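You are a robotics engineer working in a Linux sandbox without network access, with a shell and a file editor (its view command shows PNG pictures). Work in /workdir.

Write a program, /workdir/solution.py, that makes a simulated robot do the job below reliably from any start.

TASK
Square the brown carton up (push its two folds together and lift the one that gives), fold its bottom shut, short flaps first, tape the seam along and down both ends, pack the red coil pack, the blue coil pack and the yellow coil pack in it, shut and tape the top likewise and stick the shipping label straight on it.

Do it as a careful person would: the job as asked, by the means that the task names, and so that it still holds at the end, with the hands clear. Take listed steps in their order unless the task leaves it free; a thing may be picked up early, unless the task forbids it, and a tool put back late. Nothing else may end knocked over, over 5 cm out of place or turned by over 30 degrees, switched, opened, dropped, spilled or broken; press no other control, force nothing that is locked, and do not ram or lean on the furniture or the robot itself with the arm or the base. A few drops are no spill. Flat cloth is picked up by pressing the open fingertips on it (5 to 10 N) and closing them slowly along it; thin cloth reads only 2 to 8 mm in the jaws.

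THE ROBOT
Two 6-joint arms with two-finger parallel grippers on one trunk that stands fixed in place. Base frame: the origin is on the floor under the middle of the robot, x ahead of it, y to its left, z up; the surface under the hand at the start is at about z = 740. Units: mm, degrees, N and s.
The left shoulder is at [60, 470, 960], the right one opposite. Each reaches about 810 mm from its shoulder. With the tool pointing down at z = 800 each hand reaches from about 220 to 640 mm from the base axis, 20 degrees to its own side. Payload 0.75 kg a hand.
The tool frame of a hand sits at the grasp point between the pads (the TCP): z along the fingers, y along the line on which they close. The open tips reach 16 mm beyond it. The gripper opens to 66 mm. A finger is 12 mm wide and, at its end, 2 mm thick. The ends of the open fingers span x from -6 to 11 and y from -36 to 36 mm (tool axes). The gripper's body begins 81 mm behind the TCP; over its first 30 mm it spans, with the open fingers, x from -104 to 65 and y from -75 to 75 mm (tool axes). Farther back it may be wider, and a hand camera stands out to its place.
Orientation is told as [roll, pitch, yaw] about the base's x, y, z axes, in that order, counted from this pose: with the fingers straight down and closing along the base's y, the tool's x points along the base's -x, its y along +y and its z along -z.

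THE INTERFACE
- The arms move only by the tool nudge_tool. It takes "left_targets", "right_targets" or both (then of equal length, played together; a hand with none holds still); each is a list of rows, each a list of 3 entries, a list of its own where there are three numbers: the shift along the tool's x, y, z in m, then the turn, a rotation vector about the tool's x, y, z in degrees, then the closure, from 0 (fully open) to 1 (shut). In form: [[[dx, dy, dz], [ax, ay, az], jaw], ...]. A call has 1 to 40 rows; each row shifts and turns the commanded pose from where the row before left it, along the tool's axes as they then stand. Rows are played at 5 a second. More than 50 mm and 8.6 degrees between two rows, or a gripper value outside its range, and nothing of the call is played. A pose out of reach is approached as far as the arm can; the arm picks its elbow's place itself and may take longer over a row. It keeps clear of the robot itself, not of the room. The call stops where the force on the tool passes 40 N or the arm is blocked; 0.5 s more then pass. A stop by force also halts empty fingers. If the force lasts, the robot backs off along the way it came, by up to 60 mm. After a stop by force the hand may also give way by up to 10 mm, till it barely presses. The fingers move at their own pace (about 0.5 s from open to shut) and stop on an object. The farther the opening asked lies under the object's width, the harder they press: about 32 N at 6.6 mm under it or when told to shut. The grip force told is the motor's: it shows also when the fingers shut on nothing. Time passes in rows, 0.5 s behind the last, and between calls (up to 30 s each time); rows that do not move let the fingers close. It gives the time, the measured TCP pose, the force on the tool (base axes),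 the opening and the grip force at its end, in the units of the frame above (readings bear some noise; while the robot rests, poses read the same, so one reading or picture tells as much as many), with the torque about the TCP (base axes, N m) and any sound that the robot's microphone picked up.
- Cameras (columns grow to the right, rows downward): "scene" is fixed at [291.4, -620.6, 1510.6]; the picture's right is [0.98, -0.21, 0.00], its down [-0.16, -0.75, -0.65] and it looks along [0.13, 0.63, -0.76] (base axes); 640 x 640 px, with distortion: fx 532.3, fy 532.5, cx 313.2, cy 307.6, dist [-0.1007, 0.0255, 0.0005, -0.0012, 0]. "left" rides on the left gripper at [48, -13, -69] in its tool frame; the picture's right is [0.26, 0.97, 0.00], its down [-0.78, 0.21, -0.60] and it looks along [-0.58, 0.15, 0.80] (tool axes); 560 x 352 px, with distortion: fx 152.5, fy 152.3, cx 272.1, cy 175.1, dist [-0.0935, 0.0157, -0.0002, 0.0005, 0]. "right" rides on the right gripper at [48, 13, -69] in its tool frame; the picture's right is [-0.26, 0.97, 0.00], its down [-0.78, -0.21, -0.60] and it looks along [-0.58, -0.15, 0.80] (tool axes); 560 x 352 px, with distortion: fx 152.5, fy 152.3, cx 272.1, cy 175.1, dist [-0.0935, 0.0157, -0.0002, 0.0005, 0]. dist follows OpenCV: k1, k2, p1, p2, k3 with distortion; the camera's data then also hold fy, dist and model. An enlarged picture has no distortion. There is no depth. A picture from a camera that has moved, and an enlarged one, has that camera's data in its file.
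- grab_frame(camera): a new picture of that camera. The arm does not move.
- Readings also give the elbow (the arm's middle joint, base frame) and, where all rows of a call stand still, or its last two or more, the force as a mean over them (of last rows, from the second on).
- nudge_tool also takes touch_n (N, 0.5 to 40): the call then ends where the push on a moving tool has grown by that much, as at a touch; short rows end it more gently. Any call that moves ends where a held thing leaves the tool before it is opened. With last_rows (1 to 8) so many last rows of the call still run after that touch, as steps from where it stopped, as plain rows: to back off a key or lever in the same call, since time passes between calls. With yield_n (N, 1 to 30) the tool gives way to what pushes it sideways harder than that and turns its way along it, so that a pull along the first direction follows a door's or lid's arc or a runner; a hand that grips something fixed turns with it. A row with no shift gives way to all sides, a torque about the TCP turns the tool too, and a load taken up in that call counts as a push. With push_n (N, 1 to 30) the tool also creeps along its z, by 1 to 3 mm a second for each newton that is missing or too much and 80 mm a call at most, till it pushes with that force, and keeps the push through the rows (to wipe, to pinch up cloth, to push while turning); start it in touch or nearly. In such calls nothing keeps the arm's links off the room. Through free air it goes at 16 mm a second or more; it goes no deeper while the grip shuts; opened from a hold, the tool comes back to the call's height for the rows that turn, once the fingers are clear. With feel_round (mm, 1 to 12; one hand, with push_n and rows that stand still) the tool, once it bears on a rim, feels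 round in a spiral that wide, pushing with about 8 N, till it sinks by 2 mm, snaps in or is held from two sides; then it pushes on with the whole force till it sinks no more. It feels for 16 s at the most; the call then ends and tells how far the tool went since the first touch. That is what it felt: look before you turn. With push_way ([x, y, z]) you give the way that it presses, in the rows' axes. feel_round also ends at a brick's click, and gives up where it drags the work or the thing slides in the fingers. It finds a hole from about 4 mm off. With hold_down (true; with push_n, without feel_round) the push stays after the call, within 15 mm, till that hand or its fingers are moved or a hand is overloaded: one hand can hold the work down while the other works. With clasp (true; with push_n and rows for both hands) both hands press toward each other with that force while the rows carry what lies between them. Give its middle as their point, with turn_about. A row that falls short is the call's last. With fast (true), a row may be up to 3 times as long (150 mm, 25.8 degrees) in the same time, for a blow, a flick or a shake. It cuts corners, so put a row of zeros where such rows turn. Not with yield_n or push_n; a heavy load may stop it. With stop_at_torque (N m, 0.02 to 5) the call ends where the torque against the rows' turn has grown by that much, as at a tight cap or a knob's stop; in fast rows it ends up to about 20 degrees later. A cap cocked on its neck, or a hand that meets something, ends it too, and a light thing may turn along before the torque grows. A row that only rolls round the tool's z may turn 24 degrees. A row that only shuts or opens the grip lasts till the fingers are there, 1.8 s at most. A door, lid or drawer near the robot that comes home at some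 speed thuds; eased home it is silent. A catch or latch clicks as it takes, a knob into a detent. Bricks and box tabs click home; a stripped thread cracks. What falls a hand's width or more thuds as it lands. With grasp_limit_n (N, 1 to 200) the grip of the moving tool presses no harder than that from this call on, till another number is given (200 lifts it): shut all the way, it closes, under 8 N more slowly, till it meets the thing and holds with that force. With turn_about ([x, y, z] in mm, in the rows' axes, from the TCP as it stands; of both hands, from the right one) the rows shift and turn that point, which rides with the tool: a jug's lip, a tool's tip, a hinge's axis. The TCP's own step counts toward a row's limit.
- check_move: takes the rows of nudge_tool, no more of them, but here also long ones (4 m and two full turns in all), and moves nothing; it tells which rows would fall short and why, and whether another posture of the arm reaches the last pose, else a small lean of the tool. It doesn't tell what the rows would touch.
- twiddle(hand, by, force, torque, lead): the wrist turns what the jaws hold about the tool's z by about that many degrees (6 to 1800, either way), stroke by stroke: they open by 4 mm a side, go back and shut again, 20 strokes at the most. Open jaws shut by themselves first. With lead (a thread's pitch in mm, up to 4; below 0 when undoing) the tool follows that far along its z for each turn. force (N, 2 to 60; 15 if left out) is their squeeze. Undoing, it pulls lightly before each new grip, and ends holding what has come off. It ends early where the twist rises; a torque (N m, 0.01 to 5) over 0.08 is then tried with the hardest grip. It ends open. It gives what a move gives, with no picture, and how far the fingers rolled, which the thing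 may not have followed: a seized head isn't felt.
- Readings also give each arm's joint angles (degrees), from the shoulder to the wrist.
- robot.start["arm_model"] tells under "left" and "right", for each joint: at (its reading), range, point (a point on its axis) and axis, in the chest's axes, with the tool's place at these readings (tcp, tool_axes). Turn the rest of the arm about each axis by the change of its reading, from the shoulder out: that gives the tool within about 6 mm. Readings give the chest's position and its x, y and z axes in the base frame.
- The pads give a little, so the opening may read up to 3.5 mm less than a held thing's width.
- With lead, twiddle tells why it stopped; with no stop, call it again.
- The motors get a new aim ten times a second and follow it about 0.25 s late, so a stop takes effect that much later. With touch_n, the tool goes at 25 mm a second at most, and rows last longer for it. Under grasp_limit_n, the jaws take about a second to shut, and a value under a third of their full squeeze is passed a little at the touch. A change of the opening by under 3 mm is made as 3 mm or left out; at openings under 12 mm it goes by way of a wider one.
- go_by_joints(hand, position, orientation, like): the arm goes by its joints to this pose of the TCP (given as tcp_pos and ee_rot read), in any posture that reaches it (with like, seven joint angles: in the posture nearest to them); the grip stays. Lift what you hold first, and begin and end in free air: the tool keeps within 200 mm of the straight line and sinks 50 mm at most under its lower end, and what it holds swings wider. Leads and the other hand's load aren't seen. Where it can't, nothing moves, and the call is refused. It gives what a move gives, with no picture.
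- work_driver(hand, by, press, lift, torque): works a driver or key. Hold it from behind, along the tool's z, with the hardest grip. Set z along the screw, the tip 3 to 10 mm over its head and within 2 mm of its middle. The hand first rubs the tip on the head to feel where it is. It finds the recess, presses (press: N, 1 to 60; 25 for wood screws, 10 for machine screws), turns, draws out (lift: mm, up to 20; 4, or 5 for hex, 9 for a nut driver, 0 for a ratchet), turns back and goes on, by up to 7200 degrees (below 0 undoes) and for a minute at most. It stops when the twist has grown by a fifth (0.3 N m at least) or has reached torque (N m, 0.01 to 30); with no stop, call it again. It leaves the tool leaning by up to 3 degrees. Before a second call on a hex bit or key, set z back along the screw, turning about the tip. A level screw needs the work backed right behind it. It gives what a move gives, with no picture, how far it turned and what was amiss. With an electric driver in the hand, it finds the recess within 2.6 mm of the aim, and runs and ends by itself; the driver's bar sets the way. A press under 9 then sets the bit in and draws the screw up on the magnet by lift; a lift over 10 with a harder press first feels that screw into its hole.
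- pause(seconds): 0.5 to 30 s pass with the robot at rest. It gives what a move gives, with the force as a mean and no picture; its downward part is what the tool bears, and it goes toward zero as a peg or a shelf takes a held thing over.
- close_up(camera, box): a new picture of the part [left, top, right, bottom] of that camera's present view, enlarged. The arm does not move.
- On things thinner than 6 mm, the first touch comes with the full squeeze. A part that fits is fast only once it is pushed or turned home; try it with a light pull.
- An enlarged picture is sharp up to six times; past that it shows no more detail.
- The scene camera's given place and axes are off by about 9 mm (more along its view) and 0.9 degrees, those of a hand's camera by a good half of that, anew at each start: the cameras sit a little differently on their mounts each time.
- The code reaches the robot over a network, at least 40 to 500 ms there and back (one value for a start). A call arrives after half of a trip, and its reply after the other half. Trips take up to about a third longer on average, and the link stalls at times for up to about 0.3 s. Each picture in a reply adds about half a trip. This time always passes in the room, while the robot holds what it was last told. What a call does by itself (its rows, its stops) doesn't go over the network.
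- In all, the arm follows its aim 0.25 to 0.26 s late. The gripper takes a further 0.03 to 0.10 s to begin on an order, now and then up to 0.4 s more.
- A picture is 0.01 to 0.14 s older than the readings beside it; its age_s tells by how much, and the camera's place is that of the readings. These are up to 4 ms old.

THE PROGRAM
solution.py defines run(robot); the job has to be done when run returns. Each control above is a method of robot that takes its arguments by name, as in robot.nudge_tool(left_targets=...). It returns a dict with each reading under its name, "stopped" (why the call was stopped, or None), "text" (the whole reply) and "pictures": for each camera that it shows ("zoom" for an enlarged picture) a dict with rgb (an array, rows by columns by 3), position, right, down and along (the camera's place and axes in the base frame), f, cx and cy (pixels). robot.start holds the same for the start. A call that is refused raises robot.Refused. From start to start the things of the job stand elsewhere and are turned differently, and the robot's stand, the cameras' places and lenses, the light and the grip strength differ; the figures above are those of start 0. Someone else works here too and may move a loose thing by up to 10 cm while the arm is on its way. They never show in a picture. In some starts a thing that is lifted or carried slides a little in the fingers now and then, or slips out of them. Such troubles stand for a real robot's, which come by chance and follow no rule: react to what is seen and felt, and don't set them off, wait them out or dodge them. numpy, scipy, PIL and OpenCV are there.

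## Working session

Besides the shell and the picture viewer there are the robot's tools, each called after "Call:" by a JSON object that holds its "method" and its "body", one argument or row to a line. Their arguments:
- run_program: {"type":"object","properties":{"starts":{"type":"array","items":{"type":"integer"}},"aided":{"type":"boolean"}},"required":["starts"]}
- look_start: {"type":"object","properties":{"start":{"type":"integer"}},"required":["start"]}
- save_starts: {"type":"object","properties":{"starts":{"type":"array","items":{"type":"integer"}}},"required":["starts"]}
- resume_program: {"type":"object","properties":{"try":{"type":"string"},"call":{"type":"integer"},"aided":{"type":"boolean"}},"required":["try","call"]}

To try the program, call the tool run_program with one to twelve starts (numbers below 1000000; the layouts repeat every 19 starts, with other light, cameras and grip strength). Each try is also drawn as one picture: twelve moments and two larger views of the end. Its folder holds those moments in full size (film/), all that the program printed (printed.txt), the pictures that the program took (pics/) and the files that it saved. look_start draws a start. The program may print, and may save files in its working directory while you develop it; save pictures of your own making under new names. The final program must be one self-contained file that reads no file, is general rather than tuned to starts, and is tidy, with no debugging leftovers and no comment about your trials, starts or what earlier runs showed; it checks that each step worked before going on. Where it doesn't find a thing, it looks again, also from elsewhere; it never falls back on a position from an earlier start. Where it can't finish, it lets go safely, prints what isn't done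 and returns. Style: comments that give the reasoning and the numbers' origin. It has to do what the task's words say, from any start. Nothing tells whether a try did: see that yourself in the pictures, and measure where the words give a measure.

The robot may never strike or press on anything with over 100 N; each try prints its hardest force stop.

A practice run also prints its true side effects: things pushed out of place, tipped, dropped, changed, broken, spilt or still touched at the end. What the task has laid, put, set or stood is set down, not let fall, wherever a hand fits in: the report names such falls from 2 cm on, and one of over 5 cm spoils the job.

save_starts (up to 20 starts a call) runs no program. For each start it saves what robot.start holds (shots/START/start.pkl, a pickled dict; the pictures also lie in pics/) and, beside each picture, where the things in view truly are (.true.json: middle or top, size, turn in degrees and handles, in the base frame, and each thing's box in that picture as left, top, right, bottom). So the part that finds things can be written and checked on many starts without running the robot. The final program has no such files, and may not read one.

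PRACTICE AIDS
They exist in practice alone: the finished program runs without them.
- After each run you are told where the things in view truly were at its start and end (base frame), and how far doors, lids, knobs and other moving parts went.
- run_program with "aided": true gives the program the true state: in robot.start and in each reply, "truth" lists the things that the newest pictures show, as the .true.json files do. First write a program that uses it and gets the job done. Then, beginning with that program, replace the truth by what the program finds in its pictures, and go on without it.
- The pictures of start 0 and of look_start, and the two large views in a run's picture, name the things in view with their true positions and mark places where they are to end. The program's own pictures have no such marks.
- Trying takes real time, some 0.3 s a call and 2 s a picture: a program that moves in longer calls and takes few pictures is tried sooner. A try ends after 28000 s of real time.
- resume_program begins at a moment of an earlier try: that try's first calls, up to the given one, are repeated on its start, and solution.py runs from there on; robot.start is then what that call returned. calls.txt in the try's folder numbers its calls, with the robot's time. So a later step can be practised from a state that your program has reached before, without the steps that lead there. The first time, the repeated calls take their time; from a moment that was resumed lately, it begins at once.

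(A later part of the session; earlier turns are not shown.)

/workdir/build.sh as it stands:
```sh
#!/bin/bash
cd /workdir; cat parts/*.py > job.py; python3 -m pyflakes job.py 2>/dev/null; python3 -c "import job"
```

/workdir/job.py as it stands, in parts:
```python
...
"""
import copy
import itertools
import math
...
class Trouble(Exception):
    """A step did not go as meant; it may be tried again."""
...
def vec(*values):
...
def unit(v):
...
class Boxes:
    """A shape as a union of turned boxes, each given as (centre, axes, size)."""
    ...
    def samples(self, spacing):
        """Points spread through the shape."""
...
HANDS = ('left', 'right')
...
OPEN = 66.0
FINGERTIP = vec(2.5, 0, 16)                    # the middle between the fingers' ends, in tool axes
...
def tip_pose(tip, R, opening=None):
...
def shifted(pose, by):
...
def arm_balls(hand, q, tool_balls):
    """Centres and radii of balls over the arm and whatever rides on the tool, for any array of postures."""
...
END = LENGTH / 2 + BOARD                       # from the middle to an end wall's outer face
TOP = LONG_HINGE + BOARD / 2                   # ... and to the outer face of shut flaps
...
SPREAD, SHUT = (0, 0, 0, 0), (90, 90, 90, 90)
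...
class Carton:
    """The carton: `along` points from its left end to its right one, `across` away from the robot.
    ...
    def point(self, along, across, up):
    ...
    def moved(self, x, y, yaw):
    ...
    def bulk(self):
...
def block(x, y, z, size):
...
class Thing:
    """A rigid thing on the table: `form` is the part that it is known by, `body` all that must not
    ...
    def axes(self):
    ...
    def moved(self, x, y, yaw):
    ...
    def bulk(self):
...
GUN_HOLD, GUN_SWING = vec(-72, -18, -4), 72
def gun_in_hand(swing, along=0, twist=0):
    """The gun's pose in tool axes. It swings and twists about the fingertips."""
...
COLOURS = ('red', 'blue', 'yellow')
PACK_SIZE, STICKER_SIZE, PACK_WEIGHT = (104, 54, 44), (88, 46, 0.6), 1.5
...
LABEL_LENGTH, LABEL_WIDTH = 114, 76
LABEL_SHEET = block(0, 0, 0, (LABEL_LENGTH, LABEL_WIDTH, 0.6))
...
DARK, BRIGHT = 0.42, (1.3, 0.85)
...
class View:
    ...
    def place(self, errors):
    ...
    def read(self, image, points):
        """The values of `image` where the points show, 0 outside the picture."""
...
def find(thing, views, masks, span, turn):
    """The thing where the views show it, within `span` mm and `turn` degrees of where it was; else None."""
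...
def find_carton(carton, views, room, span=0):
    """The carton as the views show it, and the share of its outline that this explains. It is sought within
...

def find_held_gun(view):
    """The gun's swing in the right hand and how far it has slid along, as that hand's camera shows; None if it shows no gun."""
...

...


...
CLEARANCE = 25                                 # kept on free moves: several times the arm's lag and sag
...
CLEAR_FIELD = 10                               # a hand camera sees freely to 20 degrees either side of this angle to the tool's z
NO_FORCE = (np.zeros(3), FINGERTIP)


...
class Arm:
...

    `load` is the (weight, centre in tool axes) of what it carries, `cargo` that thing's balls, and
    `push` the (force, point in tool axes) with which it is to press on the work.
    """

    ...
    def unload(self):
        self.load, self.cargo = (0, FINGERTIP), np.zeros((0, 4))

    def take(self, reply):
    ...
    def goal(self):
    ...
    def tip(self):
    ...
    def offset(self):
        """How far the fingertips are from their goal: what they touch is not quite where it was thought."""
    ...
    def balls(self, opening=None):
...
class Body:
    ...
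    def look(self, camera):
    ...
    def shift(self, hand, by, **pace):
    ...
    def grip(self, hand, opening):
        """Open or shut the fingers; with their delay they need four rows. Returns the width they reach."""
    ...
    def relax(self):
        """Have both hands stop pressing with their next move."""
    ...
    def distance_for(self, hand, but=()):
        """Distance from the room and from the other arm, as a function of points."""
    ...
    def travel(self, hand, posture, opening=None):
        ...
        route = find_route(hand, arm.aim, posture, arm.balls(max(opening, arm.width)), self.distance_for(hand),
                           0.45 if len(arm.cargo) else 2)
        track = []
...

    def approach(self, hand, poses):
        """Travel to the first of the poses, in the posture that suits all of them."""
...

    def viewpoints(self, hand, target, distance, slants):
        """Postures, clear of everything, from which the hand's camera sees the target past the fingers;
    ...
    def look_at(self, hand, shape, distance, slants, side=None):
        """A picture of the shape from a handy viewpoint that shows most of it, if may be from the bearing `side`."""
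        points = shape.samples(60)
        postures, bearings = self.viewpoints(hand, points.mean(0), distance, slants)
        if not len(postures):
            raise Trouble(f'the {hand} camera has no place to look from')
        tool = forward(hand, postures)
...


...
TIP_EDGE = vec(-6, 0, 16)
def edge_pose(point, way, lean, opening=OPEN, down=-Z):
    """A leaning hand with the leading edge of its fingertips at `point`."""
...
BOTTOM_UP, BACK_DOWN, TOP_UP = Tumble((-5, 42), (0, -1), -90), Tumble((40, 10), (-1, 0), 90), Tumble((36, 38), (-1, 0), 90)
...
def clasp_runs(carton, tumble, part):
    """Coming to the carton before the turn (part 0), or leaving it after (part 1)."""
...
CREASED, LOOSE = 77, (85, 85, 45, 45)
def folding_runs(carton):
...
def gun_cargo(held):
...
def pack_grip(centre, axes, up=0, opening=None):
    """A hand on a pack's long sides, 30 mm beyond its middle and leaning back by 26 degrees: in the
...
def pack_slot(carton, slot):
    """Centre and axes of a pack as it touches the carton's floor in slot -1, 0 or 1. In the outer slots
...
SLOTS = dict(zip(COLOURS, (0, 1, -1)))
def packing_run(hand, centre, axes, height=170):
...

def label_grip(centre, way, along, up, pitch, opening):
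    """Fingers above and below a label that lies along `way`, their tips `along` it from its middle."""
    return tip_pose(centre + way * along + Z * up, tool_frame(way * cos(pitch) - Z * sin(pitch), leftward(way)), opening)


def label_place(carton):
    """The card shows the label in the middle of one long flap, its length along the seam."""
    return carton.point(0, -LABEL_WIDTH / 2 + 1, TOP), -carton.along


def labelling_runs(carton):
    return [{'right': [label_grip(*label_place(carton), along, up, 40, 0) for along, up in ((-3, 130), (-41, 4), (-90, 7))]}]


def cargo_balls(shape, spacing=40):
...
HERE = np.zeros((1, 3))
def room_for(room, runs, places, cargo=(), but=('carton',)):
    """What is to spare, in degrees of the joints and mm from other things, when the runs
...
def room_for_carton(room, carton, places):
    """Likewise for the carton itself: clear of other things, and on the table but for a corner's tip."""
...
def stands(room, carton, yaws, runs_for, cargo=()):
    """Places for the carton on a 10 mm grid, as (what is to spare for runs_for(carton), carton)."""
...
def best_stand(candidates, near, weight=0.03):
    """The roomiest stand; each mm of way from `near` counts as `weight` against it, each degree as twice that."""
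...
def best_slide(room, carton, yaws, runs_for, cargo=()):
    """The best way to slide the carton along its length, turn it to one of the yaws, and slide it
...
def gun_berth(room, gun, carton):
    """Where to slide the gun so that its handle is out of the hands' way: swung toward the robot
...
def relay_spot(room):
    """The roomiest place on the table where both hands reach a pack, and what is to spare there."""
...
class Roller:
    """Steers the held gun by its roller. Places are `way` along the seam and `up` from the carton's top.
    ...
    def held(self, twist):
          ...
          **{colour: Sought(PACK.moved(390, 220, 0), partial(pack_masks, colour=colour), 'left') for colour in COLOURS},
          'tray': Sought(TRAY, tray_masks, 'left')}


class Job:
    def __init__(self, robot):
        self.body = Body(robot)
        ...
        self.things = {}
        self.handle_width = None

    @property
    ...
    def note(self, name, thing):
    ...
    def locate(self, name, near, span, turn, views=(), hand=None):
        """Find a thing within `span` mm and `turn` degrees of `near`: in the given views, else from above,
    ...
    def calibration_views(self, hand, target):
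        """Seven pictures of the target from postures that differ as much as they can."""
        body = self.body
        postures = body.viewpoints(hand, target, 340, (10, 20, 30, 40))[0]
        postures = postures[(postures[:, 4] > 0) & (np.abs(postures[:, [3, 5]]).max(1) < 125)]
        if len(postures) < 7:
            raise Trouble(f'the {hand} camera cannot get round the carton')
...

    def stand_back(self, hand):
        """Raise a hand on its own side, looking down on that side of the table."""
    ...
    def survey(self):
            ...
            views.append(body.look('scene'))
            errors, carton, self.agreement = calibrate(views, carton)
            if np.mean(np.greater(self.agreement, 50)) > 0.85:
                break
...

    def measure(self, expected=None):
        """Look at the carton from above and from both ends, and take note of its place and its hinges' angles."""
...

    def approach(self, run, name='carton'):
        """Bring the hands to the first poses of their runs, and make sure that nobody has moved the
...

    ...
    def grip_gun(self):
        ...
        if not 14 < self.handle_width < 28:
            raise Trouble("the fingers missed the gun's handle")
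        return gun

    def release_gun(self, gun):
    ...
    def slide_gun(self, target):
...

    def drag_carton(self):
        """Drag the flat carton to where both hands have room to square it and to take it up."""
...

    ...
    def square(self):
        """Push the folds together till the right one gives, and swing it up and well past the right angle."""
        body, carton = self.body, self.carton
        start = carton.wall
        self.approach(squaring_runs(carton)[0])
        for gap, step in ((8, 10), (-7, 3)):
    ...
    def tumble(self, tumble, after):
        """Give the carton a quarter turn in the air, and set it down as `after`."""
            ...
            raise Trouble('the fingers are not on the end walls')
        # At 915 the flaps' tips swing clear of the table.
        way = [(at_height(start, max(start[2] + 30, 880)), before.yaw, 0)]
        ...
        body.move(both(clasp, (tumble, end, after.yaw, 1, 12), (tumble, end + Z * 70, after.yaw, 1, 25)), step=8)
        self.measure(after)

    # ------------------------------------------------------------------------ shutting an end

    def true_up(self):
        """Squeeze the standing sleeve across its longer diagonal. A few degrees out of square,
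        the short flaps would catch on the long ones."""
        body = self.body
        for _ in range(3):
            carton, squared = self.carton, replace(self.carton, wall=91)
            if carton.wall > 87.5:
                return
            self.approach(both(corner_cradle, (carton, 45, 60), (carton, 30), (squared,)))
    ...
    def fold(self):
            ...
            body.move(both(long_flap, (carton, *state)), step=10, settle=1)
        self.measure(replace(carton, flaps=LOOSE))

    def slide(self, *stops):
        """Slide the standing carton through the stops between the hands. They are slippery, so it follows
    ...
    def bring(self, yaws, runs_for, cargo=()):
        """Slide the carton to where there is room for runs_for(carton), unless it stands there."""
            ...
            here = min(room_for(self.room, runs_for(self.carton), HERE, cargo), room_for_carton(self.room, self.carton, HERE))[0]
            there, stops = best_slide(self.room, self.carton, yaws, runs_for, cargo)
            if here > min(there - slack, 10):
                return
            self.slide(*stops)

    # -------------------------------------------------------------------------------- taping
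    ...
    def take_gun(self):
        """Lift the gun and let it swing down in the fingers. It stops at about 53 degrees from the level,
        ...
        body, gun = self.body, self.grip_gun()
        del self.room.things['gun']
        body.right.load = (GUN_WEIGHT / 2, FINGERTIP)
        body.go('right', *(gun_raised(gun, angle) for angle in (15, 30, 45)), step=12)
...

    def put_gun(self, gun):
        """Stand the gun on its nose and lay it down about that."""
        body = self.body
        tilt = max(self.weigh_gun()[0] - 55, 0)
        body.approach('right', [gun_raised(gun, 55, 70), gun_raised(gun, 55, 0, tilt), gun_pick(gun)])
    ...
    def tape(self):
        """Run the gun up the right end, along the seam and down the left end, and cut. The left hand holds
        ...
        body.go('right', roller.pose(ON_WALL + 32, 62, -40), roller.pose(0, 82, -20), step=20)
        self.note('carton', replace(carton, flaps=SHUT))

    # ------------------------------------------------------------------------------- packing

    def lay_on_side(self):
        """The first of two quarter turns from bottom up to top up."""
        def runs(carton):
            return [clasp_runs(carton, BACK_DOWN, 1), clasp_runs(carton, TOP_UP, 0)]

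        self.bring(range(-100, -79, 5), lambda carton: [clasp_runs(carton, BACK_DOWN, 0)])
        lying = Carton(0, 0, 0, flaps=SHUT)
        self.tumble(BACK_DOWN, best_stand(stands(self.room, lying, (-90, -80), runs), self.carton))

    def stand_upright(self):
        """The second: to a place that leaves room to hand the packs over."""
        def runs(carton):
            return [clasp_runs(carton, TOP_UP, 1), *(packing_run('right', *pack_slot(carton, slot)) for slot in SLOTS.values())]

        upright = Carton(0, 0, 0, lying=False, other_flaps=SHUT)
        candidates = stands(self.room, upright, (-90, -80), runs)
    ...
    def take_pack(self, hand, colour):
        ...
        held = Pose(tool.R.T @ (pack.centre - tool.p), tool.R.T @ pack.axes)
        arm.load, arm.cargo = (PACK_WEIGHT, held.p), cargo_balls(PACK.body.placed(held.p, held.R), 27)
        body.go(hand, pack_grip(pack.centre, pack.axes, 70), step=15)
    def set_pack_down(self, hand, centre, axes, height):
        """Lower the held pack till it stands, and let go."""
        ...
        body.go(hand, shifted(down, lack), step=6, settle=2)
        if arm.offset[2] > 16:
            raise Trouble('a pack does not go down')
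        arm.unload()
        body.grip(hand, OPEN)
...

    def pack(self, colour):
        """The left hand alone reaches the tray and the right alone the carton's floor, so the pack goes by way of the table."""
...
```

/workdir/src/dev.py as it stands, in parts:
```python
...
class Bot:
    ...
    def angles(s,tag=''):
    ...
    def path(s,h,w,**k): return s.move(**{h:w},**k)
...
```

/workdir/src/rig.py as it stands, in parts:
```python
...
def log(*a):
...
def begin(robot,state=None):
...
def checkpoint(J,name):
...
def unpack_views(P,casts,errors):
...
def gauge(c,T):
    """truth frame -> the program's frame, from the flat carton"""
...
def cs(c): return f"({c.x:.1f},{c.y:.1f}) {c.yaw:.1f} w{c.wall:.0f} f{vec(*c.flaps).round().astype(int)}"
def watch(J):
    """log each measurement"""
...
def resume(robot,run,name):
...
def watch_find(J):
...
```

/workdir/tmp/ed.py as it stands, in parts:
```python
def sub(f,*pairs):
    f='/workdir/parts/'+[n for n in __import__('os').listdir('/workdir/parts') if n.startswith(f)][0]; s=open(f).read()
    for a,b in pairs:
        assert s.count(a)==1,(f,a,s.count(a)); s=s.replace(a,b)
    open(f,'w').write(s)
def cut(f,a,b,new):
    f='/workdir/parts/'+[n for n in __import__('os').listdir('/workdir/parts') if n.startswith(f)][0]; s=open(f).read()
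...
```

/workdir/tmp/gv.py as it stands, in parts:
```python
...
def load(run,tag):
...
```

View /workdir/tmp/z.png

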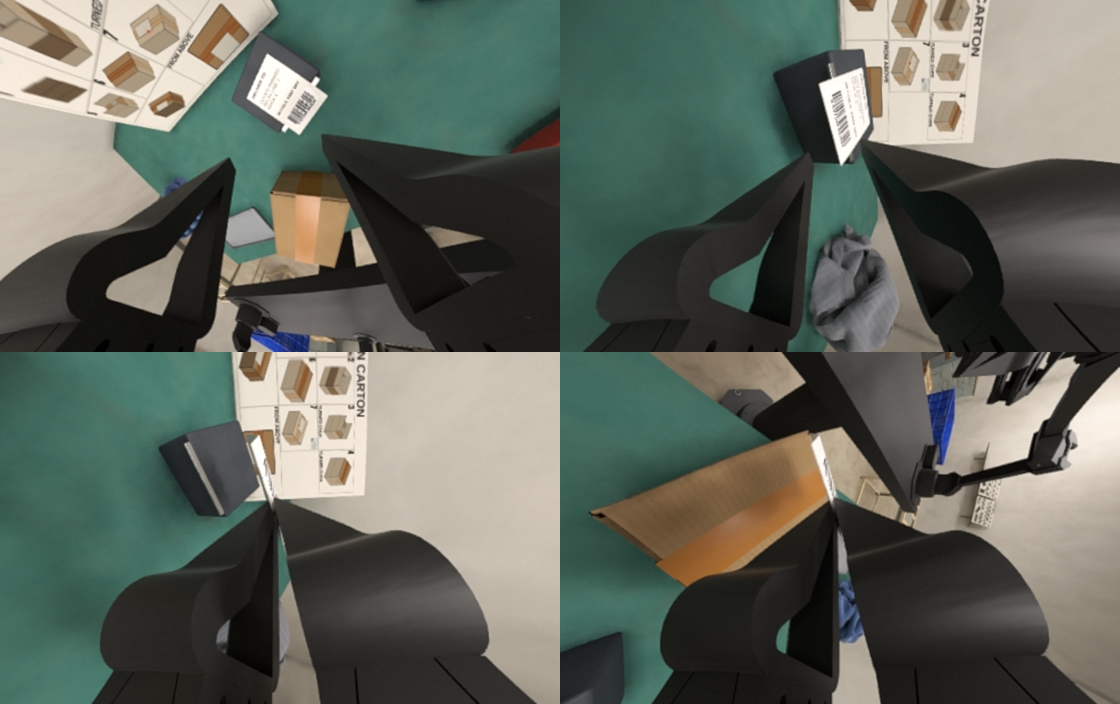

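```bash
cd /workdir && cat > tmp/e1.py <<'E'
import sys; sys.path.insert(0,'/workdir/tmp')
from ed import *
sub('40',('''def find_held_gun(view):''','''def is_taped(carton, views):
    """Whether the flaps are shut, and no spot of the seam or of the ends below it shows as bare board.
    Tape is 0.25 to 0.6 more orange than the board beside it; glare can hide that, but not from all sides."""
    spots = [(along, TOP, Z) for along in range(-100, 101, 20)]
    spots += [(side * END, TOP - down, side * carton.along) for side in (-1, 1) for down in (12, 28)]
    for along, up, normal in spots:
        points = np.array([carton.point(along, across, up) for across in (0, -48, 48)])
        tints = [view.read(view.hues[..., 0] - view.hues[..., 1], points) for view in views
                 if unit(view.origin - points[0]) @ normal > 0.2]
        if tints and 0.3 < max(tint[0] for tint in tints) and max(tint[0] - tint[1:].max() for tint in tints) < 0.1:
            return False
    return min(carton.flaps[2:]) > 78


def find_held_gun(view):'''))
sub('60',('''        self.load, self.cargo = (0, FINGERTIP), np.zeros((0, 4))
''','''        self.holds, self.load, self.cargo = None, (0, FINGERTIP), np.zeros((0, 4))
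'''),('''    `load` is the (weight, centre in tool axes) of what it carries, `cargo` that thing's balls, and
    `push` the (force, point in tool axes) with which it is to press on the work.''','''    `holds` names what it carries, `load` is that thing's (weight, centre in tool axes) and `cargo` its
    balls. `push` is the (force, point in tool axes) with which the arm is to press on the work.'''),
("0.45 if len(arm.cargo) else 2","0.45 if arm.holds else 2"),
('''        postures, bearings = self.viewpoints(hand, points.mean(0), distance, slants)
        if not len(postures):
            raise''','''        for slants in (slants, range(0, 70, 11)):
            postures, bearings = self.viewpoints(hand, points.mean(0), distance, slants)
            if len(postures):
                break
        else:
            raise'''),
('''    def approach(self, hand, poses):''','''    def back_off(self, hand):
        """Let go of a flap or a handle, and draw the hand out of the work. What it carries is lifted straight up."""
        arm = self.arms[hand]
        points, radii = arm_balls(hand, arm.aim, arm.balls())
        if (self.distance_for(hand)(points) - radii).min() < CLEARANCE:
            if not arm.holds:
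                self.grip(hand, min(arm.width + 24, OPEN))
                self.shift(hand, Z * 10 - arm.goal.R[:, 2] * 45, step=10)
            self.shift(hand, Z * 70, step=15)

    def approach(self, hand, poses):'''))
sub('70',('''def labelling_runs(carton):
    return [{'right': [label_grip(*label_place(carton), along, up, 40, 0) for along, up in ((-3, 130), (-41, 4), (-90, 7))]}]
''','''def label_wiper(label, along, up, opening):
    way = label.axes[:, 0]
    return edge_pose(label.centre + way * along + Z * up, way, 30, opening)


def labelling_runs(carton):
    label = label_place(carton)
    return [{'right': [label_grip(label, along, up, 40, 0) for along, up in ((-3, 130), (-41, 4), (-90, 7))]},
            {'right': [label_wiper(label, 45, 40, 54), label_wiper(label, -48, 0, 54)]}]
'''),('''def label_grip(centre, way, along, up, pitch, opening):
    """Fingers above and below a label that lies along `way`, their tips `along` it from its middle."""
    return tip_pose(centre + way''','''def label_grip(label, along, up, pitch, opening):
    """Fingers above and below a label, their tips `along` it from its middle."""
    way = label.axes[:, 0]
    return tip_pose(label.centre + way'''),
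('''    return carton.point(0, -LABEL_WIDTH / 2 + 1, TOP), -carton.along
''','''    x, y, z = carton.point(0, -LABEL_WIDTH / 2 + 1, TOP)
    return Thing(LABEL_SHEET, LABEL_SHEET, z, x, y, carton.yaw + 180)
'''))
sub('80',('''        self.handle_width = None
''','''        self.handle_width = self.gun_home = None
        self.views = []                        # the last pictures of the carton
        self.or_else = []                      # how else it may stand, if a step was broken off
'''),("errors, carton, self.agreement = calibrate","errors, carton, agreement = calibrate"),("np.greater(self.agreement","np.greater(agreement"),
('''            raise Trouble("the fingers missed the gun's handle")
        return gun''','''            raise Trouble("the fingers missed the gun's handle")
        self.gun_home = self.gun_home or gun
        return gun'''),
('''    def drag_carton(self):''','''    def move_gun_aside(self):
        self.slide_gun(gun_berth(self.room, self.gun_home or self.things['gun'], self.carton))

    def drag_carton(self):'''),
('''        body = self.body
        candidates = stands(self.room, self.carton, range(-100, -79, 5), runs)
        for _ in range(3):
''','''        body = self.body
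        candidates = stands(self.room, self.carton, FACING, runs)
        for _ in range(3 if self.carton.wall < 10 else 0):
'''),
('''        body, carton = self.body, self.carton
        start = carton.wall
''','''        self.drag_carton()
        body, carton, start = self.body, self.carton, self.carton.wall
        if 79 < start < 100:
            return
'''),
('''        # At 915 the flaps''','''        self.or_else = [after]
        # At 915 the flaps'''),
('''        self.measure(after)

''','''        self.measure(after)

    def stand_bottom_up(self):
        def runs(carton):
            return [clasp_runs(carton, BOTTOM_UP, 1), *folding_runs(carton)]

        if self.carton.lying:
            standing = Carton(0, 0, 0, lying=False, wall=self.carton.wall)
            self.tumble(BOTTOM_UP, best_stand(stands(self.room, standing, (-90, -80), runs), self.carton))
        self.true_up()

'''),
('''        body, carton = self.body, self.carton
        self.approach(folding_runs(carton)[0])''','''        body, carton = self.body, self.bring(FACING, folding_runs)
        self.approach(folding_runs(carton)[0])'''),
('''        body, carton = self.body, self.carton
        near, far =''','''        body, carton = self.body, self.bring(FACING, folding_runs)
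        near, far ='''),
('''        self.measure(replace(carton, flaps=LOOSE))
''','''        if min(self.measure(replace(carton, flaps=LOOSE)).flaps[2:]) < 20:
            raise Trouble('a long flap is not creased')
'''),
('''            there, stops = best_slide(self.room, self.carton, yaws, runs_for, cargo)
            if here > min(there - slack, 10):
                return
            self.slide(*stops)
''','''            there, stops = (here, ()) if here > 10 else best_slide(self.room, self.carton, yaws, runs_for, cargo)
            if here > there - slack:
                break
            self.slide(*stops)
        return self.carton
'''),
('''        del self.room.things['gun']
        body.right.load =''','''        del self.room.things['gun']
        body.right.holds, body.right.load = 'gun','''),
('''    def put_gun(self, gun):
        """Stand the gun on its nose and lay it down about that."""
        body = self.body
''','''    def put_gun(self):
        """Stand the gun on its nose and lay it down about that, where it lay."""
        body, gun = self.body, self.things['gun']
'''),
('''        self.note('carton', replace(carton, flaps=SHUT))
''','''        self.note('carton', replace(carton, flaps=SHUT))

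    def seal(self):
        if is_taped(self.carton, self.views):
            return
        self.bring(range(-55, -14, 5), taping_runs, [('right', gun_cargo(gun_in_hand(GUN_SWING)))])
        self.take_gun()
        self.tape()
        self.put_gun()
        if not is_taped(self.measure(), self.views):
            raise Trouble('the tape does not cover the seam and both ends')

    def return_gun(self):
        """Slide the gun back to where it was found, with the carton out of its way and ready for the label."""
        self.room.things["gun's place"] = self.gun_home.bulk()
        self.bring(range(-100, -20, 5), labelling_runs)
        del self.room.things["gun's place"]
        self.slide_gun(self.gun_home)
'''),
('''        self.bring(range(-100, -79, 5), lambda carton: [clasp_runs(carton, BACK_DOWN, 0)])
        lying = Carton(0, 0, 0, flaps=SHUT)
        self.tumble(BACK_DOWN, best_stand(stands(self.room, lying, (-90, -80), runs), self.carton))
''','''        if not self.carton.lying:
            self.bring(FACING, lambda carton: [clasp_runs(carton, BACK_DOWN, 0)])
            lying = Carton(0, 0, 0, flaps=SHUT)
            self.tumble(BACK_DOWN, best_stand(stands(self.room, lying, (-90, -80), runs), self.carton))
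'''),
('''            return [clasp_runs(carton, TOP_UP, 1), *(packing_run('right', *pack_slot(carton, slot)) for slot in SLOTS.values())]

''','''            return [clasp_runs(carton, TOP_UP, 1), *packing_runs(carton)]

        if not self.carton.lying:
            return
'''),
("        arm.load, arm.cargo = (PACK_WEIGHT, held.p), cargo_balls","        arm.holds, arm.load, arm.cargo = colour, (PACK_WEIGHT, held.p), cargo_balls"),
('''        if arm.offset[2] > 16:
            raise Trouble('a pack does not go down')
''','''        if arm.offset[2] > 16 or arm.width < 40:
            raise Trouble('a pack has not gone down')
'''),
('''FINGERTIP)
        self.approach''' if 0 else "class Job:\n","FACING = range(-100, -79, 5)                   # the carton's yaws with a long wall toward the robot\n\n\nclass Job:\n"),
("TRAY, tray_masks, 'left')}\n\n\n","TRAY, tray_masks, 'left')}\n"))
sub('70',('''def label_grip(''','''def packing_runs(carton):
    return [packing_run('right', *pack_slot(carton, slot)) for slot in SLOTS.values()]


def label_grip('''))
cut('80','    def measure(self, expected=None):','    def approach(self, run','''    def measure(self, *expected):
        """Look at the carton from above and from both ends, and take note of its place and its hinges' angles.
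        Of several ways that it is expected to stand, the one counts that fits best."""
        body, expected = self.body, expected or [self.carton]
        self.room.things['carton'] = sum((carton.bulk() for carton in expected), Boxes())
        free = [hand for hand, arm in body.arms.items() if not arm.holds]
        shape, yaw = expected[0].shape(), expected[0].yaw
        for span, aside in ((0, 20), (130, -20), (200, 50)):
            self.views = [body.look_at(free[-1], shape, 390, (0, 12, 24)),
                          body.look_at(free[-1], shape, 390, (35, 45, 55), yaw - aside),
                          body.look_at(free[0], shape, 390, (25, 35, 45, 55), yaw + 180 + aside)]
            fits = [find_carton(carton, self.views, self.room, reach) for carton in expected for reach in {0, span}]
            found, share = max(fits, key=lambda fit: fit[1])
            if share > 0.75:
                self.or_else = []
                return self.note('carton', found)
        raise Trouble('the carton does not look as it should')

''')
cut('80','    def pack(self, colour):',None,'''    def park_pack(self, hand):
        """Set the held pack down where both hands reach it."""
        colour, spot = self.body.arms[hand].holds, relay_spot(self.room)[1]
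        self.body.approach(hand, [pack_grip(spot.centre, spot.axes, up) for up in (70, 0)])
        self.set_pack_down(hand, spot.centre, spot.axes, 70)
        self.note(colour, spot)

    def pack(self, colour):
        """The left hand alone reaches the tray and the right alone the carton's floor, so the pack goes by way of the table."""
        if colour not in self.room.things:
            return
        pack = self.things[colour]
        self.bring(FACING, packing_runs)
        if room_for(self.room, [packing_run('right', pack.centre, pack.axes, 70)], HERE, but=(colour, 'tray'))[0] < 0:
            self.take_pack('left', colour)
            self.park_pack('left')
            self.stand_back('left')
        self.take_pack('right', colour)
        slot = pack_slot(self.carton, SLOTS[colour])
        self.approach({'right': [pack_grip(*slot, up) for up in (170, 60, 0)]})
        self.set_pack_down('right', *slot, 170)
        self.measure()

    # ----------------------------------------------------------------------------- labelling

    def take_label(self):
        """Pinch the end that overhangs the feeder, and peel the label up and back off its backing."""
        body = self.body
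        if body.right.holds:
            return
        label = self.locate('label', self.things['label'], 130, 40)
        peeling = [label_grip(label, along, up, 25, 0) for along, up in ((-47, 15), (-55, 40), (-70, 75), (-90, 130))]
        self.approach({'right': [label_grip(label, -100, 25, 25, 30), label_grip(label, -42, 0, 25, 30), *peeling]}, 'label')
        body.go('right', label_grip(label, -70, 0, 25, 30), step=10, settle=1)
        body.go('right', shifted(label_grip(label, -42, -2, 25, 30), -body.right.offset), step=5, settle=1)
        body.grip('right', 0)
        body.go('right', *peeling, step=5, settle=1)
        view = body.look('right')
        if view.read(view.light > BRIGHT[0], label.shape().samples(15)).mean() > 0.5:
            raise Trouble('the label is still on its feeder')
        body.right.holds, body.right.cargo = 'label', cargo_balls(block(0, -20, 65, (LABEL_WIDTH, 60, 100)))

    def lay_label(self, place):
        """The label hangs from the fingers. Its far end is touched down first, and the rest laid round that."""
        body = self.body
        body.go('right', label_grip(place, -3, 100, 40, 0), step=10, settle=2)
        at = partial(label_grip, place.moved(*(place.centre - body.right.offset)[:2], place.yaw), pitch=40)
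        body.go('right', *(at(LABEL_LENGTH / 2 - math.sqrt(98 ** 2 - up ** 2), up, opening=0) for up in (75, 55, 30, 4)), step=4, settle=1)
        body.right.unload()
        body.go('right', at(-41, 6, opening=8), settle=3)
        body.go('right', at(-90, 7, opening=8), step=3)
        body.go('right', at(-100, 50, opening=8))

    def stick_label(self):
        if self.body.right.holds:
            self.approach(labelling_runs(self.carton)[0])
            self.lay_label(label_place(self.carton))

    def press_label(self):
        """Smooth the label down with both fingertips, along its middle and along its edges, and see that it lies straight."""
        body, label = self.body, label_place(self.carton)
        for opening in (16, 54):
            wiper = partial(label_wiper, label, opening=opening)
            body.approach('right', [wiper(45, 40), wiper(-48, 0)])
            body.go('right', wiper(45, 4), step=8)
            body.right.push = (-Z * 6, TIP_EDGE)
            body.go('right', wiper(45, 0), settle=4)
            body.go('right', wiper(-48, 0), step=5, settle=2)
            body.relax()
            body.go('right', wiper(-48, 15), step=3)
            body.go('right', wiper(-48, 45))
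        label = label_place(self.measure())
        found = find(label, self.views, partial(label_masks, z=label.z), 40, 20)
        if found is None or abs(found.yaw - label.yaw) > 5:
            raise Trouble('the label is not seen straight on the carton')

    # ------------------------------------------------------------------------- the whole job

    def withdraw(self):
        for hand in HANDS:
            self.stand_back(hand)

    def recover(self):
        """After a step has gone wrong: get the hands free, see how the carton stands, and put the gun or a pack down."""
        body = self.body
        body.relax()
        for hand, arm in body.arms.items():
            if arm.holds not in (None, 'label') and arm.width < 10:
                # It has slipped out, so it is to be sought below the hand.
                self.note(arm.holds, self.things[arm.holds].moved(*arm.tip[:2], self.things[arm.holds].yaw))
                arm.unload()
            with contextlib.suppress(Trouble):
                body.back_off(hand)
        self.withdraw()
        if 'carton' in self.things:
            self.measure(self.carton, *self.or_else)
        for hand, arm in body.arms.items():
            if arm.holds == 'gun':
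                self.put_gun()
            elif arm.holds in COLOURS:
                self.park_pack(hand)

    def attempt(self, what, step):
        """Each step begins from what is seen, so it can be begun again."""
        for again in range(TRIES):
            try:
                if again:
                    self.recover()
                step()
                return True
            except Trouble as trouble:
                print(f'{what}: {trouble}')
        return False

    def give_up(self):
        with contextlib.suppress(Trouble):
            self.recover()
            if self.body.right.holds == 'label':
                self.body.approach('right', [label_grip(self.things['label'], along, up, 40, 0) for along, up in ((-3, 130), (-41, 4))])
                self.lay_label(self.things['label'])
            self.withdraw()

    def steps(self):
        def shutting(end):
            return [(f"fold the {end}'s short flaps", self.crease), (f"fold the {end}'s long flaps", self.fold),
                    (f'tape the {end}', self.seal)]

        return [('find the things', self.survey), ('move the gun aside', self.move_gun_aside), ('square the carton up', self.square),
                ('stand it bottom up', self.stand_bottom_up), *shutting('bottom'),
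                ('lay it on its side', self.lay_on_side), ('stand it upright', self.stand_upright),
                *((f'pack the {colour} pack', partial(self.pack, colour)) for colour in COLOURS), *shutting('top'),
                ('put the gun back', self.return_gun), ('take the label', self.take_label), ('stick it on', self.stick_label),
                ('press it down', self.press_label), ('take the hands away', self.withdraw)]


def run(robot):
    job = Job(robot)
    steps = job.steps()
    for done, (what, step) in enumerate(steps):
        if not job.attempt(what, step):
            job.give_up()
            print('Not done:', '; '.join(what for what, _ in steps[done:]))
            return
    print('The carton is packed, taped and labelled.')
''')
sub('80',("FACING = range(","TRIES = 4\nFACING = range("))
sub('10',("import copy\n","import contextlib\nimport copy\n"))
E
python3 tmp/e1.py && ./build.sh; grep -n "holds, body.right.load" job.py
cat >> src/rig.py <<'E'
def watch_steps(J,first=0,last=99):
    """the whole job with a checkpoint before each step"""
    steps=J.steps(); rec=job.Job.recover
    def recover(s):
        e=sys.exc_info(); log(f'[{s.body.robot.n}] recover'); rec(s)
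    job.Job.recover=recover
    for i,(what,step) in enumerate(steps):
        if not first<=i<=last: continue
        def logged():
            try: step()
            except Trouble as e:
                log(f'[{J.body.robot.n}] TROUBLE {what}:',e,[l.strip().split(', ')[2][3:]+l.strip().split(', ')[1][5:] for l in traceback.format_exc().split('\n') if 'job.py' in l]); raise
        if not J.attempt(what,logged):
            log('GAVE UP',what); J.give_up(); return False
        if i==0:
            if J.body.robot.T: J.G=gauge(J.carton,J.body.robot.T)
            watch(J); watch_find(J)
        checkpoint(J,f's{i+1}')
    return True
def upgrade(J):
    for a in J.body.arms.values(): a.__dict__.setdefault('holds',None)
    for k,v in dict(gun_home=None,views=[],or_else=[],handle_width=21.7).items(): J.__dict__.setdefault(k,v)
    return J
def watch_tape(J):
    """one line for each pass"""
    go=job.Roller.go; fin=job.Roller.finish
    def wrap(R,way,up,lean,push=(0,0),*a,**k):
        h=go(R,way,up,lean,push,*a,**k)
        if J.body.robot.dry: return ['rip','snap']
        R.__dict__.setdefault('tr',[]).append(f"{way:.0f},{up:.0f}"+(f"F{push[0]}" if push[0] and not push[1] else '')+':'+''.join(x[0] for x in h)+(f"!{R.lack.round().astype(int)}" if abs(R.lack).max()>9 else '')); return h
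    def finish(R):
        try: fin(R)
        finally: log(f'[{J.body.robot.n}] tape',vec(*R.hold).round(),R.bias.round(),' '.join(x for x in getattr(R,'tr',[]) if x[-1]!=':'))
    job.Roller.go=wrap; job.Roller.finish=finish
    if J.body.robot.dry:
        job.find_held_gun=lambda v: vec(72,0); job.is_taped=lambda c,v: c.flaps==SHUT
def start_of(robot):
    p=robot.start['left_tcp_pos']
    return os.environ.get('START')
E
python3 - <<'E'
import sys; sys.path.insert(0,'/workdir/src')
from rig import *
for f in ('082_start14/m688','077_start14/m308','084_start14/m758','082_start14/m592'):
    D=pickle.load(open(f'/workdir/runs/{f}.pkl','rb')); V=unpack_views(D['views'],D['casts'],D['errors']); c=D['found']
    print(f,is_taped(c,V),is_taped(c.moved(*c.point(0,40,0)[:2],c.yaw),V))
    if '758' in f:
        l=label_place(c); x=find(l,V,partial(label_masks,z=l.z),40,20); print(x.centre-l.centre,x.yaw-l.yaw)
E
```

```text
1900:        body.right.holds, body.right.load = 'gun', (GUN_WEIGHT / 2, FINGERTIP)
082_start14/m688 True False
077_start14/m308 True False
084_start14/m758 False False
[ 1.2 -0.5  0. ] 0.8012890854009243
082_start14/m592 False False
```

```bash
cd /workdir && cat > tmp/u5.py <<'E'
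import sys; sys.path.insert(0,'/workdir/src')
from rig import *
for f in sys.argv[1:]:
    D=pickle.load(open(f'/workdir/runs/{f}.pkl','rb')); V=unpack_views(D['views'],D['casts'],D['errors']); carton=D['found']
    spots = [(along, TOP, Z) for along in range(-100, 101, 20)]
    spots += [(side * END, TOP - down, side * carton.along) for side in (-1, 1) for down in (12, 28)]
    for along, up, normal in spots:
        points = np.array([carton.point(along, across, up) for across in (0, -48, 48)])
        print(along,up,*[(view.read(view.hues[..., 0] - view.hues[..., 1], points)*100).astype(int) for view in V if unit(view.origin - points[0]) @ normal > 0.2])
E
python3 tmp/u5.py 084_start14/m758
```

```text
-100 52.5 [58 49 50] [83 50 42] [119  53  50]
-80 52.5 [53 55 54] [85 55 54] [119  54  54]
-60 52.5 [37 46 54] [63 32 54] [60 24 52]
-40 52.5 [ 5  1 54] [11  2 54] [ 9  3 52]
-20 52.5 [ 5  5 53] [11  3 54] [ 8  3 52]
0 52.5 [ 5  4 53] [ 8  1 54] [10  3 53]
20 52.5 [ 3  4 54] [ 5  1 54] [11  3 52]
40 52.5 [ 3  3 54] [ 9  3 53] [14  2 52]
60 52.5 [26 25 56] [34 16 53] [48 33 51]
80 52.5 [36 57 55] [89 56 53] [116  54  54]
100 52.5 [33 56 54] [80 55 54] [119  47  46]
-114.0 40.5 [118  56  53]
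-114.0 24.5 [114  59  56]
114.0 40.5 [88 59 60]
114.0 24.5 [83 59 57]
```

```bash
cd /workdir && cat > solution.py <<'E'
import sys; sys.path.insert(0,'/workdir/src')
from rig import *
def run(robot):
    if isinstance(robot,Dry):
        J=upgrade(resume(robot,'069_start'+os.environ['START'],'survey')); first=1
        rf=job.Job.bring
        def bring(s,yaws,runs,cargo=()):
            c0=s.carton; c=_bring(s,yaws,runs,cargo); log('  bring',getattr(runs,'__name__','')[:8],cs(c0)[:22],'->',cs(c)[:22],room_for(s.room,runs(c),HERE,cargo).round(),room_for_carton(s.room,c,HERE).round()); return c
        if not hasattr(job,'_b'): job._b=rf
        _bring=job._b; job.Job.bring=bring; log('=== start',os.environ['START'])
    else: J=begin(robot); first=0
    watch_tape(J); watch_steps(J,first)
E
timeout 560 python3 dry.py 0 1 3 7 8 13 14 15; grep -v "^## check\|tape \[" tmp/log.txt | cut -c1-200
```

```text
pack the red pack: a pack has not gone down
pack the red pack: a pack has not gone down
pack the red pack: a pack has not gone down
pack the red pack: a pack has not gone down
0 dry ok, rows 2726 cpu 19.1
pack the red pack: a pack has not gone down
pack the red pack: a pack has not gone down
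pack the red pack: a pack has not gone down
pack the red pack: a pack has not gone down
1 dry ok, rows 2639 cpu 20.7
pack the red pack: a pack has not gone down
pack the red pack: a pack has not gone down
pack the red pack: a pack has not gone down
pack the red pack: a pack has not gone down
3 dry ok, rows 2603 cpu 21.5
pack the red pack: a pack has not gone down
pack the red pack: a pack has not gone down
pack the red pack: a pack has not gone down
pack the red pack: a pack has not gone down
7 dry ok, rows 2715 cpu 20.9
pack the red pack: a pack has not gone down
pack the red pack: a pack has not gone down
pack the red pack: a pack has not gone down
pack the red pack: a pack has not gone down
8 dry ok, rows 2798 cpu 21.2
pack the red pack: a pack has not gone down
pack the red pack: no clear way for the left arm
pack the red pack: no clear way for the left arm
pack the red pack: no clear way for the left arm
13 dry ok, rows 2121 cpu 15.7
pack the red pack: a pack has not gone down
pack the red pack: a pack has not gone down
pack the red pack: a pack has not gone down
pack the red pack: a pack has not gone down
14 dry ok, rows 2577 cpu 21.0
pack the red pack: a pack has not gone down
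pack the red pack: no clear way for the left arm
pack the red pack: no clear way for the left arm
pack the red pack: no clear way for the left arm
15 dry ok, rows 2565 cpu 27.6
=== start 0
  bring folding_ (370.0,-110.0) -90.0 w -> (370.0,-110.0) -90.0 w [11.] [49.]
  bring folding_ (370.0,-110.0) -90.0 w -> (370.0,-110.0) -90.0 w [11.] [49.]
  bring taping_r (370.0,-110.0) -90.0 w -> (361.8,-184.3) -35.0 w [13.] [12.]
  bring <lambda> (361.8,-184.3) -35.0 w -> (344.6,-162.8) -85.0 w [22.] [45.]
  bring packing_ (400.0,-150.0) -90.0 w -> (400.0,-150.0) -90.0 w [15.] [20.]
[320] TROUBLE pack the red pack: a pack has not gone down ['pack2037', 'park_pack2026', 'set_pack_down2017']
[320] recover
[332] recover
[344] recover
GAVE UP pack the red pack
[356] recover
=== start 1
  bring folding_ (410.0,-110.0) -90.0 w -> (410.0,-110.0) -90.0 w [13.] [66.]
  bring folding_ (410.0,-110.0) -90.0 w -> (410.0,-110.0) -90.0 w [13.] [66.]
  bring taping_r (410.0,-110.0) -90.0 w -> (369.0,-181.3) -35.0 w [10.] [10.]
  bring <lambda> (369.0,-181.3) -35.0 w -> (380.2,-163.2) -80.0 w [21.] [37.]
  bring packing_ (400.0,-150.0) -90.0 w -> (400.0,-150.0) -90.0 w [15.] [59.]
[324] TROUBLE pack the red pack: a pack has not gone down ['pack2037', 'park_pack2026', 'set_pack_down2017']
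[324] recover
[324] recover
[336] recover
[336] recover
[348] recover
[348] recover
GAVE UP pack the red pack
[360] recover
[360] recover
=== start 3
  bring folding_ (330.0,-80.0) -90.0 w9 -> (330.0,-80.0) -90.0 w9 [12.] [17.]
  bring folding_ (330.0,-80.0) -90.0 w9 -> (330.0,-80.0) -90.0 w9 [12.] [17.]
  bring taping_r (330.0,-80.0) -90.0 w9 -> (362.8,-172.9) -35.0 w [10.] [8.]
  bring <lambda> (362.8,-172.9) -35.0 w -> (379.1,-184.4) -80.0 w [20.] [36.]
  bring packing_ (380.0,-160.0) -90.0 w -> (380.0,-160.0) -90.0 w [12.] [48.]
[323] TROUBLE pack the red pack: a pack has not gone down ['pack2037', 'park_pack2026', 'set_pack_down2017']
[323] recover
[323] recover
[323] recover
[335] recover
[335] recover
[335] recover
[347] recover
[347] recover
[347] recover
GAVE UP pack the red pack
[359] recover
[359] recover
[359] recover
=== start 7
  bring folding_ (330.0,-80.0) -90.0 w9 -> (330.0,-80.0) -90.0 w9 [12.] [19.]
  bring folding_ (330.0,-80.0) -90.0 w9 -> (330.0,-80.0) -90.0 w9 [12.] [19.]
  bring taping_r (330.0,-80.0) -90.0 w9 -> (360.6,-205.7) -40.0 w [9.] [10.]
  bring <lambda> (360.6,-205.7) -40.0 w -> (363.1,-182.6) -80.0 w [20.] [32.]
  bring packing_ (440.0,-200.0) -90.0 w -> (440.0,-200.0) -90.0 w [14.] [43.]
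[325] TROUBLE pack the red pack: a pack has not gone down ['pack2037', 'park_pack2026', 'set_pack_down2017']
[325] recover
[325] recover
[325] recover
[325] recover
[338] recover
[338] recover
[338] recover
[338] recover
[351] recover
[351] recover
[351] recover
[351] recover
GAVE UP pack the red pack
[364] recover
[364] recover
[364] recover
[364] recover
=== start 8
  bring folding_ (380.0,-90.0) -90.0 w9 -> (380.0,-90.0) -90.0 w9 [14.] [48.]
  bring folding_ (380.0,-90.0) -90.0 w9 -> (380.0,-90.0) -90.0 w9 [14.] [48.]
  bring taping_r (380.0,-90.0) -90.0 w9 -> (380.0,-200.0) -40.0 w [9.] [13.]
  bring <lambda> (380.0,-200.0) -40.0 w -> (373.8,-127.6) -80.0 w [22.] [33.]
  bring packing_ (440.0,-240.0) -80.0 w -> (440.0,-240.0) -80.0 w [14.] [24.]
[323] TROUBLE pack the red pack: a pack has not gone down ['pack2037', 'park_pack2026', 'set_pack_down2017']
[323] recover
[323] recover
[323] recover
[323] recover
[323] recover
[335] recover
[335] recover
[335] recover
[335] recover
[335] recover
[349] recover
[349] recover
[349] recover
[349] recover
[349] recover
GAVE UP pack the red pack
[363] recover
[363] recover
[363] recover
[363] recover
[363] recover
=== start 13
  bring folding_ (380.0,-110.0) -90.0 w -> (380.0,-110.0) -90.0 w [12.] [72.]
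  bring folding_ (380.0,-110.0) -90.0 w -> (380.0,-110.0) -90.0 w [12.] [72.]
  bring taping_r (380.0,-110.0) -90.0 w -> (363.6,-188.5) -35.0 w [12.] [26.]
  bring <lambda> (363.6,-188.5) -35.0 w -> (346.4,-167.1) -85.0 w [22.] [46.]
  bring packing_ (400.0,-140.0) -90.0 w -> (400.0,-140.0) -90.0 w [16.] [53.]
[322] TROUBLE pack the red pack: a pack has not gone down ['pack2037', 'park_pack2026', 'set_pack_down2017']
[322] recover
[322] recover
[322] recover
[322] recover
[322] recover
[322] recover
[323] recover
[323] recover
[323] recover
[323] recover
[323] recover
[323] recover
[323] recover
[323] recover
[323] recover
[323] recover
[323] recover
[323] recover
GAVE UP pack the red pack
[323] recover
[323] recover
[323] recover
[323] recover
[323] recover
[323] recover
=== start 14
  bring folding_ (390.0,-150.0) -90.0 w -> (390.0,-150.0) -90.0 w [9.] [10.]
  bring folding_ (390.0,-150.0) -90.0 w -> (390.0,-150.0) -90.0 w [9.] [10.]
  bring taping_r (390.0,-150.0) -90.0 w -> (397.7,-196.4) -40.0 w [6.] [6.]
  bring <lambda> (397.7,-196.4) -40.0 w -> (403.6,-193.0) -80.0 w [16.] [21.]
  bring packing_ (410.0,-280.0) -80.0 w -> (410.0,-280.0) -80.0 w [11.] [30.]
[321] TROUBLE pack the red pack: a pack has not gone down ['pack2037', 'park_pack2026', 'set_pack_down2017']
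[321] recover
[321] recover
[321] recover
[321] recover
[321] recover
[321] recover
[321] recover
[333] recover
[333] recover
[333] recover
[333] recover
[333] recover
[333] recover
[333] recover
[345] recover
[345] recover
[345] recover
[345] recover
[345] recover
[345] recover
[345] recover
GAVE UP pack the red pack
[357] recover
[357] recover
[357] recover
[357] recover
[357] recover
[357] recover
[357] recover
=== start 15
  bring folding_ (370.0,-110.0) -90.0 w -> (370.0,-110.0) -90.0 w [11.] [72.]
  bring folding_ (370.0,-110.0) -90.0 w -> (370.0,-110.0) -90.0 w [11.] [72.]
  bring taping_r (370.0,-110.0) -90.0 w -> (361.8,-184.3) -35.0 w [13.] [31.]
  bring <lambda> (361.8,-184.3) -35.0 w -> (344.6,-162.8) -85.0 w [22.] [51.]
  bring packing_ (390.0,-140.0) -90.0 w -> (390.0,-140.0) -90.0 w [15.] [51.]
[328] TROUBLE pack the red pack: a pack has not gone down ['pack2037', 'park_pack2026', 'set_pack_down2017']
[328] recover
[328] recover
[328] recover
[328] recover
[328] recover
[328] recover
[328] recover
[328] recover
[337] recover
[337] recover
[337] recover
[337] recover
[337] recover
[337] recover
[337] recover
[337] recover
[345] recover
[345] recover
[345] recover
[345] recover
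[345] recover
[345] recover
[345] recover
[345] recover
GAVE UP pack the red pack
[353] recover
[353] recover
[353] recover
[353] recover
[353] recover
[353] recover
[353] recover
[353] recover
```

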